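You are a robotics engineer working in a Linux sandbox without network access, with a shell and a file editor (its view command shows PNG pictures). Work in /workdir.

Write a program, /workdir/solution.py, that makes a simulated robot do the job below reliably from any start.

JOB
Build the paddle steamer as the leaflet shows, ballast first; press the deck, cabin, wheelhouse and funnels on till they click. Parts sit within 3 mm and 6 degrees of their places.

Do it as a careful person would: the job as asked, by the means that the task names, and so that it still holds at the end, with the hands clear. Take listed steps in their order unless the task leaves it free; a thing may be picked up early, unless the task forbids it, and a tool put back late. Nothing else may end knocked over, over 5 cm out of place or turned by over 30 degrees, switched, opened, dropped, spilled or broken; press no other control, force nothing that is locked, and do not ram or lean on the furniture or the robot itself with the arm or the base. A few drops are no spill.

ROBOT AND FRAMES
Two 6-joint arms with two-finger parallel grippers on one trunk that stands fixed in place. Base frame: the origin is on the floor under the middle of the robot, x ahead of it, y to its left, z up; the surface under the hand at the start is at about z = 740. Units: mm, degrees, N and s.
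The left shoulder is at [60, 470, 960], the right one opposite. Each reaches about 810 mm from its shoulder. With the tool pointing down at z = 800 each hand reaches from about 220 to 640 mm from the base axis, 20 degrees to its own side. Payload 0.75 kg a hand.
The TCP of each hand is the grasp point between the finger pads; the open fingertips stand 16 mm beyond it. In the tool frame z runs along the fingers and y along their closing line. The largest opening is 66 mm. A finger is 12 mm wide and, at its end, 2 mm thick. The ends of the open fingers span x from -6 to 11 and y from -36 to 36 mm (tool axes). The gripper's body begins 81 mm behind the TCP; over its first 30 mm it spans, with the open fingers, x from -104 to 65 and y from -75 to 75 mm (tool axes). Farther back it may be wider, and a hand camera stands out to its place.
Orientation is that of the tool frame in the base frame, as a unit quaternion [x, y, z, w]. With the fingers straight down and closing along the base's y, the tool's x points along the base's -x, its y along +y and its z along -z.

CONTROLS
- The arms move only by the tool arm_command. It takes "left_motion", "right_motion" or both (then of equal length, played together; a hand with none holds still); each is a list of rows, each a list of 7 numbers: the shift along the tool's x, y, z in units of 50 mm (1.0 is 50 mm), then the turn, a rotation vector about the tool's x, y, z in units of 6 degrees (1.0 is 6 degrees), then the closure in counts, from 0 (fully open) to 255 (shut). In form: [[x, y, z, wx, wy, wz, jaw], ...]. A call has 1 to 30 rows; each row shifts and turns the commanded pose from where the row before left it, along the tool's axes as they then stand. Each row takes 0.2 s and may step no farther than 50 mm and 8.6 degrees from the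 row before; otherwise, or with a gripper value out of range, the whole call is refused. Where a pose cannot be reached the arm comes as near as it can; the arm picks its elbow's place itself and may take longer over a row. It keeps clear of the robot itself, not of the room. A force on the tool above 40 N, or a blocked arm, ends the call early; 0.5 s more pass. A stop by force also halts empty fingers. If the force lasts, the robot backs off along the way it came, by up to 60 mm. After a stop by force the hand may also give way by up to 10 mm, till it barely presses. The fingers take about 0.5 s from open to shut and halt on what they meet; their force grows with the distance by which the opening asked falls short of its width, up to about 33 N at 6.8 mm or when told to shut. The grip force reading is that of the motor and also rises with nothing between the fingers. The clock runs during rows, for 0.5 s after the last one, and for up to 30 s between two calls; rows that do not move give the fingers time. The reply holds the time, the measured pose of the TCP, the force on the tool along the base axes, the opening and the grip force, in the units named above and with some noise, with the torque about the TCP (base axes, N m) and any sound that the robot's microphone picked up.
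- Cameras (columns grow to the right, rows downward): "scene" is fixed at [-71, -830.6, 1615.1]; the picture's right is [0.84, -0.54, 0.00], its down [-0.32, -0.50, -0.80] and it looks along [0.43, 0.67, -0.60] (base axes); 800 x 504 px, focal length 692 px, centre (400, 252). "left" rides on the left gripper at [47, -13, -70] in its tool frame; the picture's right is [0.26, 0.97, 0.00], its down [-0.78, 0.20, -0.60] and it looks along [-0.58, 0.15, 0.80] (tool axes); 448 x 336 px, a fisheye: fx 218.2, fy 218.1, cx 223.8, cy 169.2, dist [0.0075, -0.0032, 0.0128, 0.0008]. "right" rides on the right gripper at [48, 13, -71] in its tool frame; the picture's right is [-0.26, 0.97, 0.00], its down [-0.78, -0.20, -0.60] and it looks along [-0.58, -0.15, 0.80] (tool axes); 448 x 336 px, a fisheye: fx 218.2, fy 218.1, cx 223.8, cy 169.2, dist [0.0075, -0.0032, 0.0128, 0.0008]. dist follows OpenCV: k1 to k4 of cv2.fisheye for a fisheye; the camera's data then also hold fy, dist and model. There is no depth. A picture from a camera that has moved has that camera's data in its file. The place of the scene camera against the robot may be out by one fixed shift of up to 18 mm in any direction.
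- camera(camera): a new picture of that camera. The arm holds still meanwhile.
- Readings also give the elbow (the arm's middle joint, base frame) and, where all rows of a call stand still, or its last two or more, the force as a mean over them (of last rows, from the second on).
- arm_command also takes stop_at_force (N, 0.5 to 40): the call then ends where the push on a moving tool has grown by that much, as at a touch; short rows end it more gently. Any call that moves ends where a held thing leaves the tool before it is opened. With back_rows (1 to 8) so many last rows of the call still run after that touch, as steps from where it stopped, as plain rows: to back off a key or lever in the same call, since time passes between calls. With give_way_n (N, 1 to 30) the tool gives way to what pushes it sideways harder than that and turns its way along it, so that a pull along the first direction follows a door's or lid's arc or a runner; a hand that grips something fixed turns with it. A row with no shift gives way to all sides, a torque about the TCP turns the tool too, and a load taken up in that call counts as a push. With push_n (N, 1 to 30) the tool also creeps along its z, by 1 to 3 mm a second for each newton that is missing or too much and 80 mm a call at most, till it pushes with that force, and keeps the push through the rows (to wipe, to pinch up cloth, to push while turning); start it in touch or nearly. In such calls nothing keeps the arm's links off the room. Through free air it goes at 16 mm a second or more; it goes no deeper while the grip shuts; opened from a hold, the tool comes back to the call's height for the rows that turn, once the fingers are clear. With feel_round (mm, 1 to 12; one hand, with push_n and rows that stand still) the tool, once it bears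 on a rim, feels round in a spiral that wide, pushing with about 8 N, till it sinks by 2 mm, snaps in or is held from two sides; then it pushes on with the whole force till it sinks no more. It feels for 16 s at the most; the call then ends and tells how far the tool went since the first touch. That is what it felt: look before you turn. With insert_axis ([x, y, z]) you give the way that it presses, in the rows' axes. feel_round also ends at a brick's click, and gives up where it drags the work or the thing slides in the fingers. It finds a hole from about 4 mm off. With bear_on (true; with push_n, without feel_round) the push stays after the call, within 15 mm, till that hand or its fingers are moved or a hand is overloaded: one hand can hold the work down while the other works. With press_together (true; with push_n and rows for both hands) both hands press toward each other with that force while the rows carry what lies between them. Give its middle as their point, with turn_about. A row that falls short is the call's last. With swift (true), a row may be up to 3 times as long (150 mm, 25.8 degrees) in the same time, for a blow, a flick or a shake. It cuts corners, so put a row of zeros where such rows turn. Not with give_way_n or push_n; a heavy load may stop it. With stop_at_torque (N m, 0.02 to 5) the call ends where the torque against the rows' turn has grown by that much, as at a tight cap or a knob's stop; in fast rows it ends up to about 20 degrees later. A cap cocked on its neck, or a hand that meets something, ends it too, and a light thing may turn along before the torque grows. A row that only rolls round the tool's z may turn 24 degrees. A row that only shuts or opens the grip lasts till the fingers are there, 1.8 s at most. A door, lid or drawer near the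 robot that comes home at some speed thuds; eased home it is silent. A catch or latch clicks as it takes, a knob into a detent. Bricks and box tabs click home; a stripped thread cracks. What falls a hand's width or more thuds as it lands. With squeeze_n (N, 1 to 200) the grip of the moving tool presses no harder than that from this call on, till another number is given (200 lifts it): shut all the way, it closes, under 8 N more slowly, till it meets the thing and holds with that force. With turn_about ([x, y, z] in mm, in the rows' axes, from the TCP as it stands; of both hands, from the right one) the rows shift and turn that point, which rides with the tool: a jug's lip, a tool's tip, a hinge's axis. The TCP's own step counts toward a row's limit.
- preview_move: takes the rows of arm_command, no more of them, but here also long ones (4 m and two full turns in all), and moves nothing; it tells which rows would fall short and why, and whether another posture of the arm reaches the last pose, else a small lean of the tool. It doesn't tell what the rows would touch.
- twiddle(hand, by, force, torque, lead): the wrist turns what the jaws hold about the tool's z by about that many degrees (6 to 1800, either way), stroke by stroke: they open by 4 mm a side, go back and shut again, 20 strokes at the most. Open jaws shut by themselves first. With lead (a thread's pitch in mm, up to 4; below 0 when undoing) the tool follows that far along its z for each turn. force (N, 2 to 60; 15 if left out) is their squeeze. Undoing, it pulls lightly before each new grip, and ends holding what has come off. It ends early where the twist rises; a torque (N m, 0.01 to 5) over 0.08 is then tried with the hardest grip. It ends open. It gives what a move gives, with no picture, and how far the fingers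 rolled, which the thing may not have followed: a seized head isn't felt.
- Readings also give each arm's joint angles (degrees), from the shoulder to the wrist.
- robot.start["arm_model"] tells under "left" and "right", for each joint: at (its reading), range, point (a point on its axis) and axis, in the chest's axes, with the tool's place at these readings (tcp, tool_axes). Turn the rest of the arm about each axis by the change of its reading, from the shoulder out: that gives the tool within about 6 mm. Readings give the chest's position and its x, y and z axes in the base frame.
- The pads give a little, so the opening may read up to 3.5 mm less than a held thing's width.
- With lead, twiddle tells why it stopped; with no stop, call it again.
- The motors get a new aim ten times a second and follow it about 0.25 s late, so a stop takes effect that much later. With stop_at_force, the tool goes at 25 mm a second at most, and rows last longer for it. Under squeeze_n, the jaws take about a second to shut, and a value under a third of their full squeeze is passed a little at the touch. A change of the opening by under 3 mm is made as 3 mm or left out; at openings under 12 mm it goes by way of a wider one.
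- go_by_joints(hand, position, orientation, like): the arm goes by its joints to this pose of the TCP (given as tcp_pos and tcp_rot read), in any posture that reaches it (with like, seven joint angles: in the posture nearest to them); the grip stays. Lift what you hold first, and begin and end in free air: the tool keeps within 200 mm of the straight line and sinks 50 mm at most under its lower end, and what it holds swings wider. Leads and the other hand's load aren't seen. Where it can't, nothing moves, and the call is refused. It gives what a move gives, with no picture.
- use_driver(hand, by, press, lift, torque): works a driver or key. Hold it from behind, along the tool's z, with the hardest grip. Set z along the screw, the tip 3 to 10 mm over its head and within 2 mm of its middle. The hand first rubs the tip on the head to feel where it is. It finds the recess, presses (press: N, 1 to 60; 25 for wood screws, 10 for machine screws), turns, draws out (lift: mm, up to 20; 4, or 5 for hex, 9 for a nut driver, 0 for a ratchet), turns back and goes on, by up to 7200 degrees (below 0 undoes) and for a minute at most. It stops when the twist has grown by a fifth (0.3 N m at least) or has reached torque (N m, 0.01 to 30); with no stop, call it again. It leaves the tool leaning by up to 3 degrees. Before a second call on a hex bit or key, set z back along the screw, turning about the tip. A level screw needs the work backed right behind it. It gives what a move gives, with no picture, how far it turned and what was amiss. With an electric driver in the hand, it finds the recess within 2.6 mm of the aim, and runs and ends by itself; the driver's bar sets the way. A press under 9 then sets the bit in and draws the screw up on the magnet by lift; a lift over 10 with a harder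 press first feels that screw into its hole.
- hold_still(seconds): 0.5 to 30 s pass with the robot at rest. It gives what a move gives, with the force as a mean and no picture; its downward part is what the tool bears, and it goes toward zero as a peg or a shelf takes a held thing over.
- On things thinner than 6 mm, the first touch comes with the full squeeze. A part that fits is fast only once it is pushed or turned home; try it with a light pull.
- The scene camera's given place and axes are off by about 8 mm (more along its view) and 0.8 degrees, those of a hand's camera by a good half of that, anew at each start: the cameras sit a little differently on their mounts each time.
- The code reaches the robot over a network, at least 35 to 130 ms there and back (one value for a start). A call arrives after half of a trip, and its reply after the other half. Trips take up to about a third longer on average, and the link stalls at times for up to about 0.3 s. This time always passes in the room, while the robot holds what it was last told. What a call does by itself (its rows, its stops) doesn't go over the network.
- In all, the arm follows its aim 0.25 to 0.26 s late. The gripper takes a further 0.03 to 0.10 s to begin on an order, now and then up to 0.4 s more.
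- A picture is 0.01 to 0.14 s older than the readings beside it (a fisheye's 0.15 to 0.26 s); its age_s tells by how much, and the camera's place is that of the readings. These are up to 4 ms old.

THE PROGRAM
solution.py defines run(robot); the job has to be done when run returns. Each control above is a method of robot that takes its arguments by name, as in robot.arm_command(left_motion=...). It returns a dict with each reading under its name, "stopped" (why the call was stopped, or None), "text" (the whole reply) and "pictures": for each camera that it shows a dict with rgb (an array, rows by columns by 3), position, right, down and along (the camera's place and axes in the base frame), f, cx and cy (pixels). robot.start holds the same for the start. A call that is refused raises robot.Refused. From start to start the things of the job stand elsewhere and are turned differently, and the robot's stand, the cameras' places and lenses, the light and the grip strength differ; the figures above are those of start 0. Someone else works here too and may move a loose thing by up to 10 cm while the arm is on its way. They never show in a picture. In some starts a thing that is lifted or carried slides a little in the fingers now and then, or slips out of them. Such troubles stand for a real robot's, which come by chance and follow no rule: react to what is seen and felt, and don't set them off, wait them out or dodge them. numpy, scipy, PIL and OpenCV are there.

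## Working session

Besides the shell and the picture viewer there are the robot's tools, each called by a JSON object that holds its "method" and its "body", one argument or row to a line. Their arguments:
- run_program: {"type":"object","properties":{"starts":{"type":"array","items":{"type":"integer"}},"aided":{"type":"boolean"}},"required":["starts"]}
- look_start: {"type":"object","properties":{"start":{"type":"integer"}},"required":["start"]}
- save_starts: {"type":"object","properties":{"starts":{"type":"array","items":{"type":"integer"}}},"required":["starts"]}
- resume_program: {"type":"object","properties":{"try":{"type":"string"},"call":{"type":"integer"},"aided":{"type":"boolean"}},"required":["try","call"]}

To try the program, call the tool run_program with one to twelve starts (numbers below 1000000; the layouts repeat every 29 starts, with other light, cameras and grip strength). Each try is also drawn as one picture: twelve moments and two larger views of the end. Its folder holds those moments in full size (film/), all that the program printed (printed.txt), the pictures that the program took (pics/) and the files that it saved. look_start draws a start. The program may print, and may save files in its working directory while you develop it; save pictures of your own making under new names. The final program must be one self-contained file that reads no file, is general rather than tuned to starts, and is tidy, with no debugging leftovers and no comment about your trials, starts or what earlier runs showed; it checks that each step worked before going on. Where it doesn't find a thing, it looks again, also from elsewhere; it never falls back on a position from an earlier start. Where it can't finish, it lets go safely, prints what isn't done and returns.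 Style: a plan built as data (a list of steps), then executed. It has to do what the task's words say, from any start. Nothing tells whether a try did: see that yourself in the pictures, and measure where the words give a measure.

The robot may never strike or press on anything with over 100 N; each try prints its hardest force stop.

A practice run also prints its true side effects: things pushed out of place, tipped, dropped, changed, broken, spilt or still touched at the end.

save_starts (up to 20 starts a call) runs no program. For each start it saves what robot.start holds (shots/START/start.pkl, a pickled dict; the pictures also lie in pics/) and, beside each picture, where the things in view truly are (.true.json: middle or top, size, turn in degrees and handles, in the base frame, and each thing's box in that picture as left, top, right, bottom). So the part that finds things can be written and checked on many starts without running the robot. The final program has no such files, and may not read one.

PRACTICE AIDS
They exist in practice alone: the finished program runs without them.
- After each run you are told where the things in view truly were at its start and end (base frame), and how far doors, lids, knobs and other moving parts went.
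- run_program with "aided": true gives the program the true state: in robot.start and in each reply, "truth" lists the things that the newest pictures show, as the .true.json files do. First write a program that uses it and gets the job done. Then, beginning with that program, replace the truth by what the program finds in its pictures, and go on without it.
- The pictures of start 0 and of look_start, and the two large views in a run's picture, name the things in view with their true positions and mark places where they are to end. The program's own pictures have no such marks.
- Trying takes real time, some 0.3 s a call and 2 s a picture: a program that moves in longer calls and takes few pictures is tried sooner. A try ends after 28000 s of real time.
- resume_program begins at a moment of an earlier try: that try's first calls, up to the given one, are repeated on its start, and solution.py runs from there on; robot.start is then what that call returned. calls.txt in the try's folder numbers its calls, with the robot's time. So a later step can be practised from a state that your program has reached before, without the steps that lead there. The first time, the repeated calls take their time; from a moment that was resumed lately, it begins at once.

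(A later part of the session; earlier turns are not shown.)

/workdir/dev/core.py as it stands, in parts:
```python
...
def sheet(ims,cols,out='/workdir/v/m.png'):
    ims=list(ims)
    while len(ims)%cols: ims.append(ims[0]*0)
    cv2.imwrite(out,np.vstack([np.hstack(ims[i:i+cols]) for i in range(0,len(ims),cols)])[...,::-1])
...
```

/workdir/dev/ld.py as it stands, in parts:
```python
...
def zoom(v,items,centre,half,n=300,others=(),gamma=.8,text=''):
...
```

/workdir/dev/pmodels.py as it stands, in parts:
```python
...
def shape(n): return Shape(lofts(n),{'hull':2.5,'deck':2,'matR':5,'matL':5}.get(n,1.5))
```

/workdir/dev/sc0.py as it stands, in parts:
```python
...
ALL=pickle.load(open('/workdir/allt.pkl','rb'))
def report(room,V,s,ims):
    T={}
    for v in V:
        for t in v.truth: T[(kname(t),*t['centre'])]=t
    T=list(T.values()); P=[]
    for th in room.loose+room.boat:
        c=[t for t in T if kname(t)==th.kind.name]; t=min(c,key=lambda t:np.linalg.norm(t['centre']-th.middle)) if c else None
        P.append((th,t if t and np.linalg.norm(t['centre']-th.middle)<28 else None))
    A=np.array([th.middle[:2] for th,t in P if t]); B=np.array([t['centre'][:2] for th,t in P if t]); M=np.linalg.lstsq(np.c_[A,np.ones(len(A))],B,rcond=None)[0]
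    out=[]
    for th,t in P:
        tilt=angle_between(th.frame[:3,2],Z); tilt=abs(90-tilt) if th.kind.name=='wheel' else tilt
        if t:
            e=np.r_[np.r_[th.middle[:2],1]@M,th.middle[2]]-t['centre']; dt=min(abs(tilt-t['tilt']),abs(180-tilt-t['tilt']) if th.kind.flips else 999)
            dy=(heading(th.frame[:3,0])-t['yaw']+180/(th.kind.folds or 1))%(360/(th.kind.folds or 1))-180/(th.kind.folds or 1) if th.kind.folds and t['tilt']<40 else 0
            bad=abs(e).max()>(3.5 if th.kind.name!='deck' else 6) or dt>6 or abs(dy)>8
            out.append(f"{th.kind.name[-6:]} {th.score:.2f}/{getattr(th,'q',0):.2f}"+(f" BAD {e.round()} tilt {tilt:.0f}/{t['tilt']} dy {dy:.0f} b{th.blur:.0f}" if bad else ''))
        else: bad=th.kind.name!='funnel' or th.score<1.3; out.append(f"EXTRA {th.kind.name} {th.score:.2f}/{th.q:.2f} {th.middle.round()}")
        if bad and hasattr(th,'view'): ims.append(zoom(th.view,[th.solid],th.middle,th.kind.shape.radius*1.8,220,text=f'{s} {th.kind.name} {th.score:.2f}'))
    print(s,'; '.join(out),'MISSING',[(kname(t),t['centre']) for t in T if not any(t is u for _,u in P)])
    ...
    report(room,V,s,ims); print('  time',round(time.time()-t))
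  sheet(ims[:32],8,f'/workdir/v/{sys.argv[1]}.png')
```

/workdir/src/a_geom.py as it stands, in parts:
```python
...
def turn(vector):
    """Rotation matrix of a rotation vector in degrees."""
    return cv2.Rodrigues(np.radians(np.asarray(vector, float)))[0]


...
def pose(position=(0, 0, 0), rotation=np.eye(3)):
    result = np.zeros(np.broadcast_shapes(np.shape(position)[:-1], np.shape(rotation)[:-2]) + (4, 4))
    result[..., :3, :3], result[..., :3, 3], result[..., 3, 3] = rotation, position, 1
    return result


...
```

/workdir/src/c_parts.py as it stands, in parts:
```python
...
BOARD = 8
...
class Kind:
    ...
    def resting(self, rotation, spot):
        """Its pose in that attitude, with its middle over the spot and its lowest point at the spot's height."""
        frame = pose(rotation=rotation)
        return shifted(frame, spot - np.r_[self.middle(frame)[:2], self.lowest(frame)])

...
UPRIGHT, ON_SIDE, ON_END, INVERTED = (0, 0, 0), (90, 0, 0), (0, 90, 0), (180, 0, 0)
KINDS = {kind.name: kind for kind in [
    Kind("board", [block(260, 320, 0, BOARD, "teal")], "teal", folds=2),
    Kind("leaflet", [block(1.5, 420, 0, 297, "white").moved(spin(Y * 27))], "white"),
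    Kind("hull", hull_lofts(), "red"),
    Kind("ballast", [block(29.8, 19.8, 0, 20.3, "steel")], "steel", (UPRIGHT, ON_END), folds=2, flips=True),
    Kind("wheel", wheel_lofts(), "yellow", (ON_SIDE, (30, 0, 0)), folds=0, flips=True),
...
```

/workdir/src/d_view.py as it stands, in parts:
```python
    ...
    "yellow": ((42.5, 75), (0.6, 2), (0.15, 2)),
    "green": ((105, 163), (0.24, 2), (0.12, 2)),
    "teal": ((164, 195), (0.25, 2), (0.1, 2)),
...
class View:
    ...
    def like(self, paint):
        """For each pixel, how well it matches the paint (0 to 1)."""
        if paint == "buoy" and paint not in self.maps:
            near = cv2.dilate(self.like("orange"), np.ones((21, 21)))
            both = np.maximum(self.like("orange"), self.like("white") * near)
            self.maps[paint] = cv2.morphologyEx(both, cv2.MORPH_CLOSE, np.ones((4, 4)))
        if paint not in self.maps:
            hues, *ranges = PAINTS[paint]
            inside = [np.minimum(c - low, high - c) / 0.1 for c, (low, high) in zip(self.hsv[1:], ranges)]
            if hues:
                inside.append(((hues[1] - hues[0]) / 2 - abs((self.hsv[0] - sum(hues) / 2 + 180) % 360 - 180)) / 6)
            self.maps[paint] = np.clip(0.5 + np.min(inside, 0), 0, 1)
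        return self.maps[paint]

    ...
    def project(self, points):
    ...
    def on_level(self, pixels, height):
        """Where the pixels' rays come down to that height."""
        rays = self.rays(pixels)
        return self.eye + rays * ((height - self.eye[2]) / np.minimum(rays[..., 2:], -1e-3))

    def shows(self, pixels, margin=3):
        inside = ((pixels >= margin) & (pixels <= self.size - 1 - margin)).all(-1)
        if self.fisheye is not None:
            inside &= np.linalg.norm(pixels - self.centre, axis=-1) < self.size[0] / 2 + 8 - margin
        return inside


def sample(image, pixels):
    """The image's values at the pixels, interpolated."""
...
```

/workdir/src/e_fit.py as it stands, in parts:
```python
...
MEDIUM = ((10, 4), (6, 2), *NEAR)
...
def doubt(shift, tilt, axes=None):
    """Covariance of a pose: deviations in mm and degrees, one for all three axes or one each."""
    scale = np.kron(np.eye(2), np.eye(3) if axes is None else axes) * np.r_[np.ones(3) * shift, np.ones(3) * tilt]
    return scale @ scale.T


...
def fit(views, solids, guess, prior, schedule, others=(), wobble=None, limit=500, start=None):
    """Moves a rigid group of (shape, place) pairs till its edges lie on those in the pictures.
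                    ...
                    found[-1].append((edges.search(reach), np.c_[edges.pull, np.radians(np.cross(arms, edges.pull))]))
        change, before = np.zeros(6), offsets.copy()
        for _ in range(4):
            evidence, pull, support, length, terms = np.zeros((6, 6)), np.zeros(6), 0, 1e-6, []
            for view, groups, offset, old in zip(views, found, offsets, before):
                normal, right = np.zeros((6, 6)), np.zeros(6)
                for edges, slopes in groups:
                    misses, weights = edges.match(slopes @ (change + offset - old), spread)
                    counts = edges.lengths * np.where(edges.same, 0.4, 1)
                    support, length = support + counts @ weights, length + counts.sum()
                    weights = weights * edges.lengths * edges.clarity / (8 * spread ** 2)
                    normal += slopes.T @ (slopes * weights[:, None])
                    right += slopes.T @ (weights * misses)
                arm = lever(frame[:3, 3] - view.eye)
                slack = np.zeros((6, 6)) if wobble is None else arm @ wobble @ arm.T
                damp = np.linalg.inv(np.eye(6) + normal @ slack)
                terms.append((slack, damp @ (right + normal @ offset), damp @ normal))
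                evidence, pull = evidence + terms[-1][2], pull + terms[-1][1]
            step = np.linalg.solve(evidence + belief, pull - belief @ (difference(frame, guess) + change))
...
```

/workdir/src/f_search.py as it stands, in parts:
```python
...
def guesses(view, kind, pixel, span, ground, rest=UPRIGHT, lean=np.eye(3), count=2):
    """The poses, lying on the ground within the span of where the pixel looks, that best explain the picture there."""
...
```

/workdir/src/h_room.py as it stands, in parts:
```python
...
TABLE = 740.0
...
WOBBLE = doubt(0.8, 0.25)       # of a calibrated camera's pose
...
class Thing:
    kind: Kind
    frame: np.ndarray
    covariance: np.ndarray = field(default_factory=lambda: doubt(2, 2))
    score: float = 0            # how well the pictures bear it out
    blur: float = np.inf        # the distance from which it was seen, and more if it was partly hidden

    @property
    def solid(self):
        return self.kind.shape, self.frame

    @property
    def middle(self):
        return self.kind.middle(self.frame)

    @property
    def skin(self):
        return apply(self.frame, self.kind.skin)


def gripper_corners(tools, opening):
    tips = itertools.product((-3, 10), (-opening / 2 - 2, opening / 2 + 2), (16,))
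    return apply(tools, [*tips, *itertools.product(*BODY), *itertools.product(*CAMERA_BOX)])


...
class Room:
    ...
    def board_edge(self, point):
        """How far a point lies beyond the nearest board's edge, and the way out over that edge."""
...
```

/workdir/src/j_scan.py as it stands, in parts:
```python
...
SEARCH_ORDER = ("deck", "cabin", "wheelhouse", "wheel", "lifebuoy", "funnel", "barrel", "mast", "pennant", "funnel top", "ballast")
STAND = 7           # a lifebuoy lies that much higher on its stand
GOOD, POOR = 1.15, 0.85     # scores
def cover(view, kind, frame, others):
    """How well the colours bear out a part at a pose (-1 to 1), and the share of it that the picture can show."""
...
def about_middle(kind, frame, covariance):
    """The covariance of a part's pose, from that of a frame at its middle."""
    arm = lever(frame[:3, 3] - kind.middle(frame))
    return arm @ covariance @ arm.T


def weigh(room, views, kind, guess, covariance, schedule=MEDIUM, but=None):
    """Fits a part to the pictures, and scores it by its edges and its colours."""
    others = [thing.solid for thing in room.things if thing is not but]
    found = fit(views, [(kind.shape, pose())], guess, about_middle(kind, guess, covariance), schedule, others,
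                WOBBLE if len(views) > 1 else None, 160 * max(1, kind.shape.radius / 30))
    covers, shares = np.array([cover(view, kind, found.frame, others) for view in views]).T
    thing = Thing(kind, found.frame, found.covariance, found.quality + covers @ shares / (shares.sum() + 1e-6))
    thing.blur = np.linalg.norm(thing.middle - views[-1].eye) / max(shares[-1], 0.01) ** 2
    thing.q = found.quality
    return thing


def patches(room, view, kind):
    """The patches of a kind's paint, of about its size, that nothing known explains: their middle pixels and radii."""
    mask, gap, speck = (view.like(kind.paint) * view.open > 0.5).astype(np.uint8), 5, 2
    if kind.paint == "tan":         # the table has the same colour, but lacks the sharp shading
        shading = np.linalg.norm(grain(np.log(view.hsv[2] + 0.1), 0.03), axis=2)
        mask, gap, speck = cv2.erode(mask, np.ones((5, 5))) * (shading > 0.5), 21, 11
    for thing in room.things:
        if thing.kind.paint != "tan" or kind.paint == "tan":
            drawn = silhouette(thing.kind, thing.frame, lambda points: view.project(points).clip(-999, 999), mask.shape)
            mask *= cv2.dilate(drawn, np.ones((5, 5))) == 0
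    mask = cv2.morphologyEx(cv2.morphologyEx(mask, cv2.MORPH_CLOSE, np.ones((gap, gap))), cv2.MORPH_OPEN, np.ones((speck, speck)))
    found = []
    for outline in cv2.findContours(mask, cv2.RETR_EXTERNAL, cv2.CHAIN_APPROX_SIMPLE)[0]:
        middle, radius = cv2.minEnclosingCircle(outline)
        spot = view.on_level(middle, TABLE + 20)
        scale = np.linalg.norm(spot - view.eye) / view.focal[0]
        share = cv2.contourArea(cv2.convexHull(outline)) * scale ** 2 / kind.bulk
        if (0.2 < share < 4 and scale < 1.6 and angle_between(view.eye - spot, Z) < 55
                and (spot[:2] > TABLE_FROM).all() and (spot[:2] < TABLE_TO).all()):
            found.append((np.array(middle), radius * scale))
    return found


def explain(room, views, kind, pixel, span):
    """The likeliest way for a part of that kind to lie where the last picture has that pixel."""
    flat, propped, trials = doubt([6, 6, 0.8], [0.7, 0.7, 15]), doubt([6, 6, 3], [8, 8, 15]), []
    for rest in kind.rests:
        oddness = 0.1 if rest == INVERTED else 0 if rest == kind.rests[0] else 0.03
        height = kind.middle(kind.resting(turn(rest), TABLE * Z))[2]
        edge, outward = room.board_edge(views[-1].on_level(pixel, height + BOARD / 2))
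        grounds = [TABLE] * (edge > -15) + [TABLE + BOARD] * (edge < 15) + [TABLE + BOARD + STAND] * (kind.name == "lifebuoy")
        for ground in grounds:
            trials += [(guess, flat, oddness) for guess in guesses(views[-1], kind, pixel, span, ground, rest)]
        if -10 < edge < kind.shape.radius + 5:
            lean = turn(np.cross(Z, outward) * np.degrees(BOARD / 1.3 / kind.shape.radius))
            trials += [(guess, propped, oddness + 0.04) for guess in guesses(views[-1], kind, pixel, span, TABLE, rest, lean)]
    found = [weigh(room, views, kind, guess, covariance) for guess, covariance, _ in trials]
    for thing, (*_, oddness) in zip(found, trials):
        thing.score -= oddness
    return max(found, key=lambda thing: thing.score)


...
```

View /workdir/v/m.png

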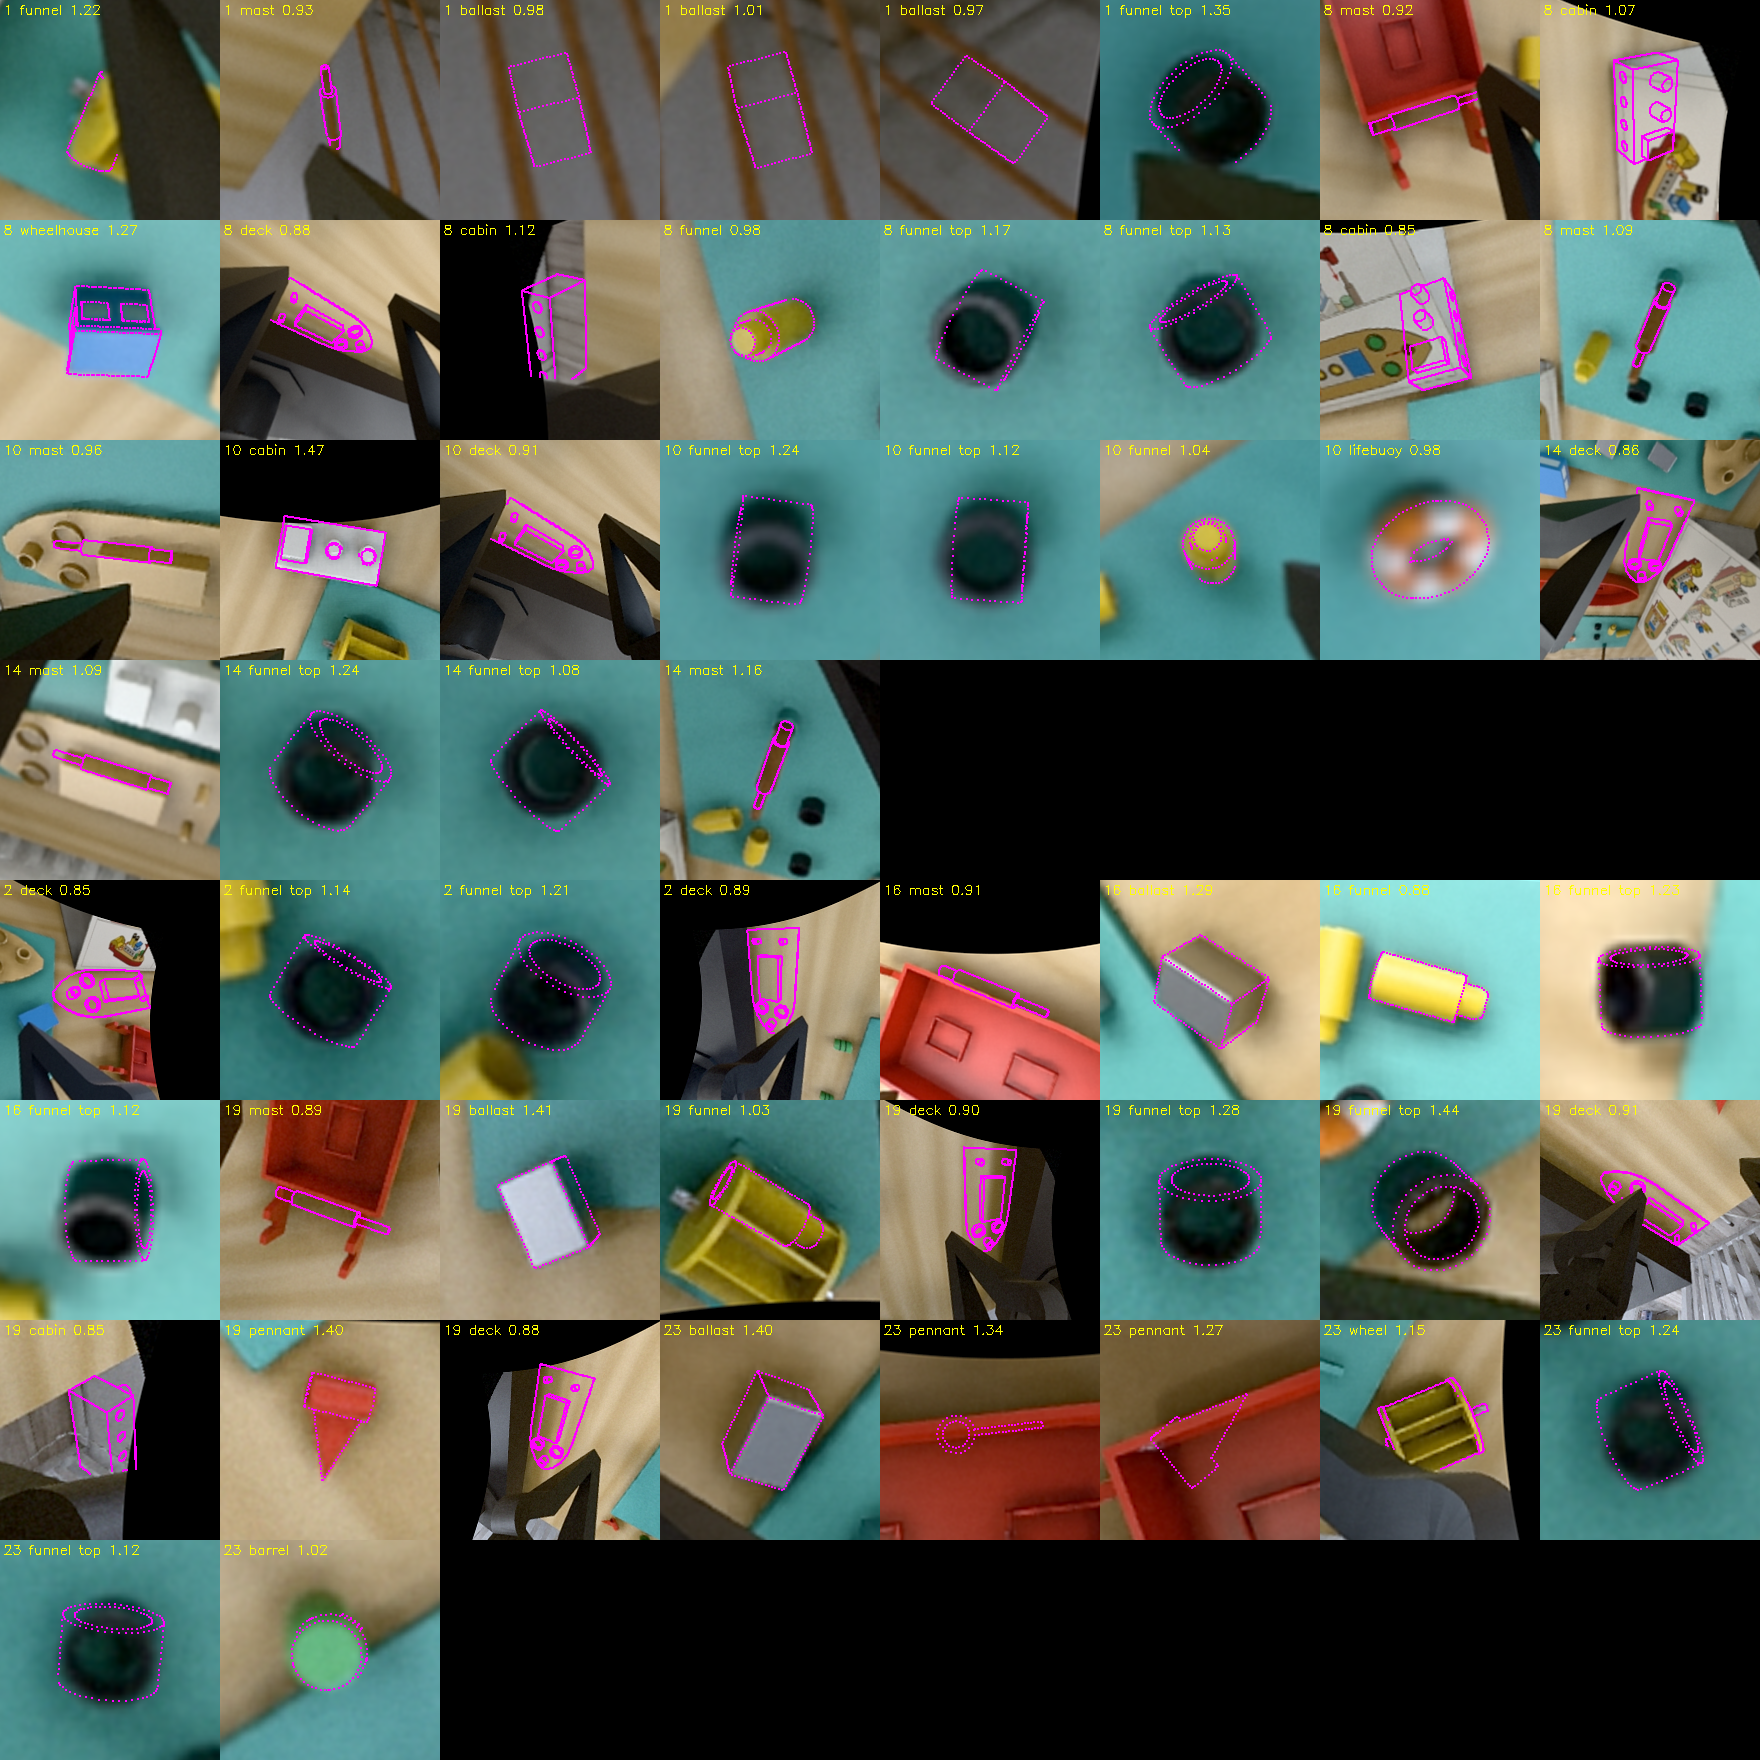

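```bash
cd /workdir && python - <<'E'
p='src/e_fit.py'; s=open(p).read()
s=s.replace('''                    counts = edges.lengths * np.where(edges.same, 0.4, 1)
                    support, length = support + counts @ weights, length + counts.sum()
''','''                    support += edges.lengths @ np.where(edges.same, 0.25 * weights, weights)
                    length += edges.lengths @ np.where(edges.same, 0.08, 1)
''')
open(p,'w').write(s)
p='src/d_view.py'; s=open(p).read()
s=s.replace('''    "green":''','''    "glare": ((51, 75), (0.33, 2), (0.75, 2)),
    "green":''')
s=s.replace('''            self.maps[paint] = np.clip(0.5 + np.min(inside, 0), 0, 1)
''','''            self.maps[paint] = np.clip(0.5 + np.min(inside, 0), self.like("glare") if paint == "yellow" else 0, 1)
''')
open(p,'w').write(s)
p='src/j_scan.py'; s=open(p).read()
a=s.index('def weigh'); b=s.index('def patches')
s=s[:a]+'''def weigh(room, views, kind, guess, covariance, schedule=MEDIUM, but=None):
    """Fits a part to the pictures, and scores it by its edges and its colours."""
    others = [thing.solid for thing in room.things if thing is not but]
    found = fit(views, [(kind.shape, pose())], guess, about_middle(kind, guess, covariance), schedule, others,
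                WOBBLE if len(views) > 1 else None, 160 * max(1, kind.shape.radius / 30))
    covers, shares = np.array([cover(view, kind, found.frame, others) for view in views]).T
    score = found.quality + covers @ shares / (shares.sum() + 1e-6) - 0.3 * max(0, 1.3 - shares.sum())
    thing = Thing(kind, found.frame, found.covariance, score)
    thing.q = found.quality
    return thing


def best_views(views, point, radius):
    """The pictures, three at the most, that show the surroundings of a point best."""
    around = point + 0.6 * radius * np.array([X, Y, -X, -Y, 0 * X])
    worth = [(view.shows(view.project(around)) * sample(view.open, view.project(around))).mean()
             / np.linalg.norm(point - view.eye) for view in views]
    return [views[number] for number in np.argsort(worth)[::-1][:3] if worth[number] > 1 / 650]


'''+s[b:]
a=s.index('def explain')
s=s[:a]+'''def explain(room, views, view, kind, pixel, span):
    """The likeliest way for a part of that kind to lie where one of the pictures has that pixel."""
    flat, propped, trials = doubt([5, 5, 0.8], [0.7, 0.7, 15]), doubt([5, 5, 3], [8, 8, 15]), []
    for rest in kind.rests:
        oddness = 0.1 if rest == INVERTED else 0 if rest == kind.rests[0] else 0.03
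        height = kind.middle(kind.resting(turn(rest), TABLE * Z))[2]
        edge, outward = room.board_edge(view.on_level(pixel, height + BOARD / 2))
        grounds = [TABLE] * (edge > -15) + [TABLE + BOARD] * (edge < 15) + [TABLE + BOARD + STAND] * (kind.name == "lifebuoy")
        for ground in grounds:
            trials += [(guess, flat, oddness) for guess in guesses(view, kind, pixel, span, ground, rest)]
        if -10 < edge < kind.shape.radius + 5:
            lean = turn(np.cross(Z, outward) * np.degrees(BOARD / 1.3 / kind.shape.radius))
            trials += [(guess, propped, oddness + 0.03) for guess in guesses(view, kind, pixel, span, TABLE, rest, lean)]
    views = list({view: 0, **dict.fromkeys(best_views(views, view.on_level(pixel, TABLE + 20), kind.shape.radius))})[:3]
    found = [weigh(room, views, kind, guess, covariance) for guess, covariance, _ in trials]
    for thing, (*_, oddness) in zip(found, trials):
        thing.score -= oddness
    thing=max(found, key=lambda thing: thing.score); thing.views=views
    return thing


def scan(room, views):
    """Adds the parts that the pictures show and that are not known yet."""
    for kind in (KINDS[name] for name in SEARCH_ORDER):
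        refuted = []
        while True:
            options = [(np.linalg.norm(view.on_level(pixel, TABLE) - view.eye) / min(share, 0.8), view, pixel, radius)
                       for view in views for pixel, radius, share in patches(room, view, kind)
                       if not any(view is other and np.linalg.norm(pixel - place) < 6 for other, place in refuted)]
            if not options:
                break
            _, view, pixel, radius = min(options, key=lambda option: option[0])
            thing = explain(room, views, view, kind, pixel, max(radius, kind.shape.radius) * 0.7)
            refuted.append((view, pixel))
            if thing.score > POOR and not any(other.overlaps(thing) for other in room.loose):
                room.loose.append(thing)
'''
s=s.replace("found.append((np.array(middle), radius * scale))","found.append((np.array(middle), radius * scale, share))").replace("their middle pixels and radii","middle pixel, radius and share")
open(p,'w').write(s)
p='src/h_room.py'; s=open(p).read()
s=s.replace("    blur: float = np.inf        # the distance from which it was seen, and more if it was partly hidden\n","")
s=s.replace('''

def gripper_corners''','''
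    def overlaps(self, other):
        return (cKDTree(self.skin).query(other.skin)[0] < 4).mean() > 0.35


def gripper_corners''')
open(p,'w').write(s)
p='dev/sc0.py'; s=open(p).read()
s=s.replace(" b{th.blur:.0f}","").replace("if bad and hasattr(th,'view'): ims.append(zoom(th.view,[th.solid],th.middle,th.kind.shape.radius*1.8,220,text=f'{s} {th.kind.name} {th.score:.2f}'))","if bad and hasattr(th,'views'): ims+=[zoom(v,[th.solid],th.middle,th.kind.shape.radius*1.8,200,text=f'{s} {th.kind.name} {th.score:.2f}') for v in (th.views*3)[:3]]")
a=s.index("    for v in V:\n        scan"); b=s.index("    report(room")
s=s[:a]+"    scan(room,V)\n"+s[b:]
s=s.replace("sheet(ims[:32],8,","sheet(ims[:45] or [np.zeros((200,200,3),'u1')],9,")
open(p,'w').write(s)
E
cat > dev/sc.sh <<'E'
cd /workdir/dev; export OMP_NUM_THREADS=1 OPENBLAS_NUM_THREADS=1; (python sc0.py m 1 8 10 14 > a.txt 2>&1 &  python sc0.py n 2 16 19 23 > b.txt 2>&1; wait); cat a.txt b.txt; python -c "
import cv2,numpy as np
cv2.imwrite('../v/m.png',np.vstack([cv2.imread('../v/m.png'),cv2.imread('../v/n.png')]))"
E
bash dev/sc.sh
```

```text
1 deck 1.40/0.70; cabin 1.59/0.69; lhouse 1.40/0.56; wheel 1.28/0.53; febuoy 1.26/0.63; febuoy 1.10/0.60; EXTRA funnel 1.47/0.79 [ 679. -304.  758.]; funnel 1.26/0.61; barrel 1.00/0.35; mast 1.27/0.55; ennant 0.98/0.47; el top 1.35/0.64 BAD [-1. -0. -2.] tilt 86/29 dy 0; el top 1.24/0.58; allast 1.22/0.46; allast 1.23/0.40; hull 0.00/0.00 MISSING [('barrel', [367.0, -445.0, 754.0])]
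  time 38
8 deck 1.45/0.74; EXTRA deck 0.87/0.22 [209. 373. 757.]; EXTRA deck 0.88/0.25 [ 498. -116.  756.]; cabin 1.59/0.73; EXTRA cabin 0.89/0.35 [215. 665. 763.]; EXTRA cabin 0.99/0.23 [739. 154. 762.]; lhouse 1.31/0.58; wheel 1.34/0.55; febuoy 1.21/0.60; febuoy 1.19/0.57; EXTRA funnel 1.22/0.53 [ 658. -286.  771.]; barrel 1.03/0.41; barrel 0.95/0.38; mast 0.95/0.47; ennant 0.96/0.45; el top 1.06/0.43 BAD [1. 1. 3.] tilt 90/0 dy 0; el top 1.09/0.46 BAD [-1. -1.  4.] tilt 90/0 dy 0; allast 1.33/0.47; allast 1.31/0.48; hull 0.00/0.00 MISSING [('funnel', [498.0, -121.0, 750.0])]
  time 33
10 deck 1.41/0.71; EXTRA deck 0.91/0.17 [211. 404. 757.]; cabin 1.54/0.74; EXTRA cabin 0.85/0.27 [833. 194. 762.]; lhouse 1.55/0.66; wheel 1.43/0.60; febuoy 1.14/0.50; febuoy 1.21/0.55; funnel 1.30/0.58; EXTRA funnel 1.12/0.43 [ 671. -272.  771.]; barrel 1.12/0.39; barrel 1.17/0.45; mast 0.92/0.39; ennant 1.27/0.53; el top 1.05/0.38 BAD [-0. -0.  4.] tilt 90/0 dy 0; el top 0.92/0.37 BAD [-1. -1.  4.] tilt 90/0 dy 0; allast 1.21/0.48; allast 1.13/0.44; hull 0.00/0.00 MISSING []
  time 32
14 deck 1.41/0.69; EXTRA deck 0.92/0.20 [660. 135. 756.]; cabin 1.53/0.72; EXTRA cabin 1.07/0.40 [ 757. -181.  762.]; lhouse 1.36/0.57; wheel 1.51/0.63; febuoy 1.34/0.66; febuoy 1.34/0.66; funnel 1.50/0.71; EXTRA funnel 1.45/0.63 [ 666. -230.  758.]; barrel 1.31/0.49; barrel 0.88/0.33; mast 0.99/0.51; ennant 1.57/0.72; el top 1.15/0.47 BAD [-0.  0.  4.] tilt 90/0 dy 0; el top 1.23/0.52 BAD [-0.  0.  4.] tilt 90/0 dy 0; allast 1.37/0.58; allast 1.20/0.46; hull 0.00/0.00 MISSING []
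  time 23
2 deck 1.46/0.75; EXTRA deck 0.93/0.18 [ 217. -228.  757.]; EXTRA deck 0.95/0.21 [667.  52. 757.]; cabin 1.42/0.63; lhouse 1.43/0.58; wheel 1.57/0.69; febuoy 1.15/0.57; febuoy 1.14/0.57; funnel 1.55/0.72; funnel 1.46/0.71; barrel 1.12/0.42; barrel 1.16/0.45; mast 1.06/0.46; ennant 1.47/0.67; el top 1.26/0.55; el top 1.23/0.53 BAD [-1. -0.  4.] tilt 90/0 dy 0; allast 1.18/0.44; allast 1.11/0.40; hull 0.00/0.00 MISSING []
  time 32
16 deck 1.49/0.80; cabin 1.58/0.72; lhouse 1.29/0.58; wheel 1.51/0.67; febuoy 1.25/0.53; febuoy 1.32/0.55; EXTRA funnel 1.32/0.67 [ 631. -336.  758.]; funnel 1.41/0.69; barrel 1.22/0.48; barrel 1.24/0.47; EXTRA pennant 1.46/0.53 [432. -84. 745.]; ennant 1.01/0.44; EXTRA pennant 1.52/0.54 [519. -86. 751.]; el top 1.06/0.45 BAD [-0.  0. -2.] tilt 90/29 dy 0; el top 0.87/0.41; allast 1.26/0.50 BAD [-1.  0. -1.] tilt 0/90 dy 0; allast 1.24/0.52; hull 0.00/0.00 MISSING [('mast', [610.0, -460.0, 796.0])]
  time 25
19 EXTRA deck 0.92/0.20 [212. 240. 757.]; deck 1.39/0.69; EXTRA deck 0.97/0.23 [ 217. -336.  757.]; EXTRA deck 0.86/0.16 [220. 454. 756.]; EXTRA deck 0.89/0.31 [ 211. -475.  757.]; EXTRA deck 1.00/0.30 [656. 143. 765.]; cabin 1.72/0.79; lhouse 1.40/0.57; wheel 1.53/0.68; febuoy 1.28/0.63; febuoy 1.19/0.61; funnel 1.50/0.75; funnel 1.26/0.64; barrel 1.31/0.54; barrel 1.08/0.46; mast 1.20/0.53; ennant 1.32/0.58 BAD [-0. -0.  1.] tilt 82/90 dy 0; el top 1.34/0.61 BAD [-1. -2.  4.] tilt 90/0 dy 0; el top 1.21/0.60; allast 1.32/0.46; allast 1.31/0.56; hull 0.00/0.00 MISSING []
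  time 42
23 deck 1.51/0.82; cabin 1.61/0.72; lhouse 1.45/0.60; wheel 1.24/0.55 BAD [-1.  0.  1.] tilt 0/34 dy 0; febuoy 1.10/0.58; febuoy 1.11/0.56; EXTRA funnel 1.45/0.66 [ 680. -238.  758.]; funnel 1.43/0.61; barrel 1.07/0.34 BAD [2. 0. 2.] tilt 10/0 dy 0; barrel 1.11/0.41; mast 0.91/0.39; EXTRA pennant 1.42/0.45 [522. 170. 745.]; EXTRA pennant 1.33/0.37 [560. 126. 745.]; el top 1.24/0.50 BAD [-0. -0.  4.] tilt 90/0 dy 0; el top 1.27/0.54 BAD [-1. -0.  4.] tilt 90/0 dy 0; allast 1.51/0.58 BAD [-0.  1. -0.] tilt 0/90 dy 0; allast 1.31/0.45; hull 0.00/0.00 MISSING [('pennant', [411.0, -441.0, 751.0])]
  time 31
```

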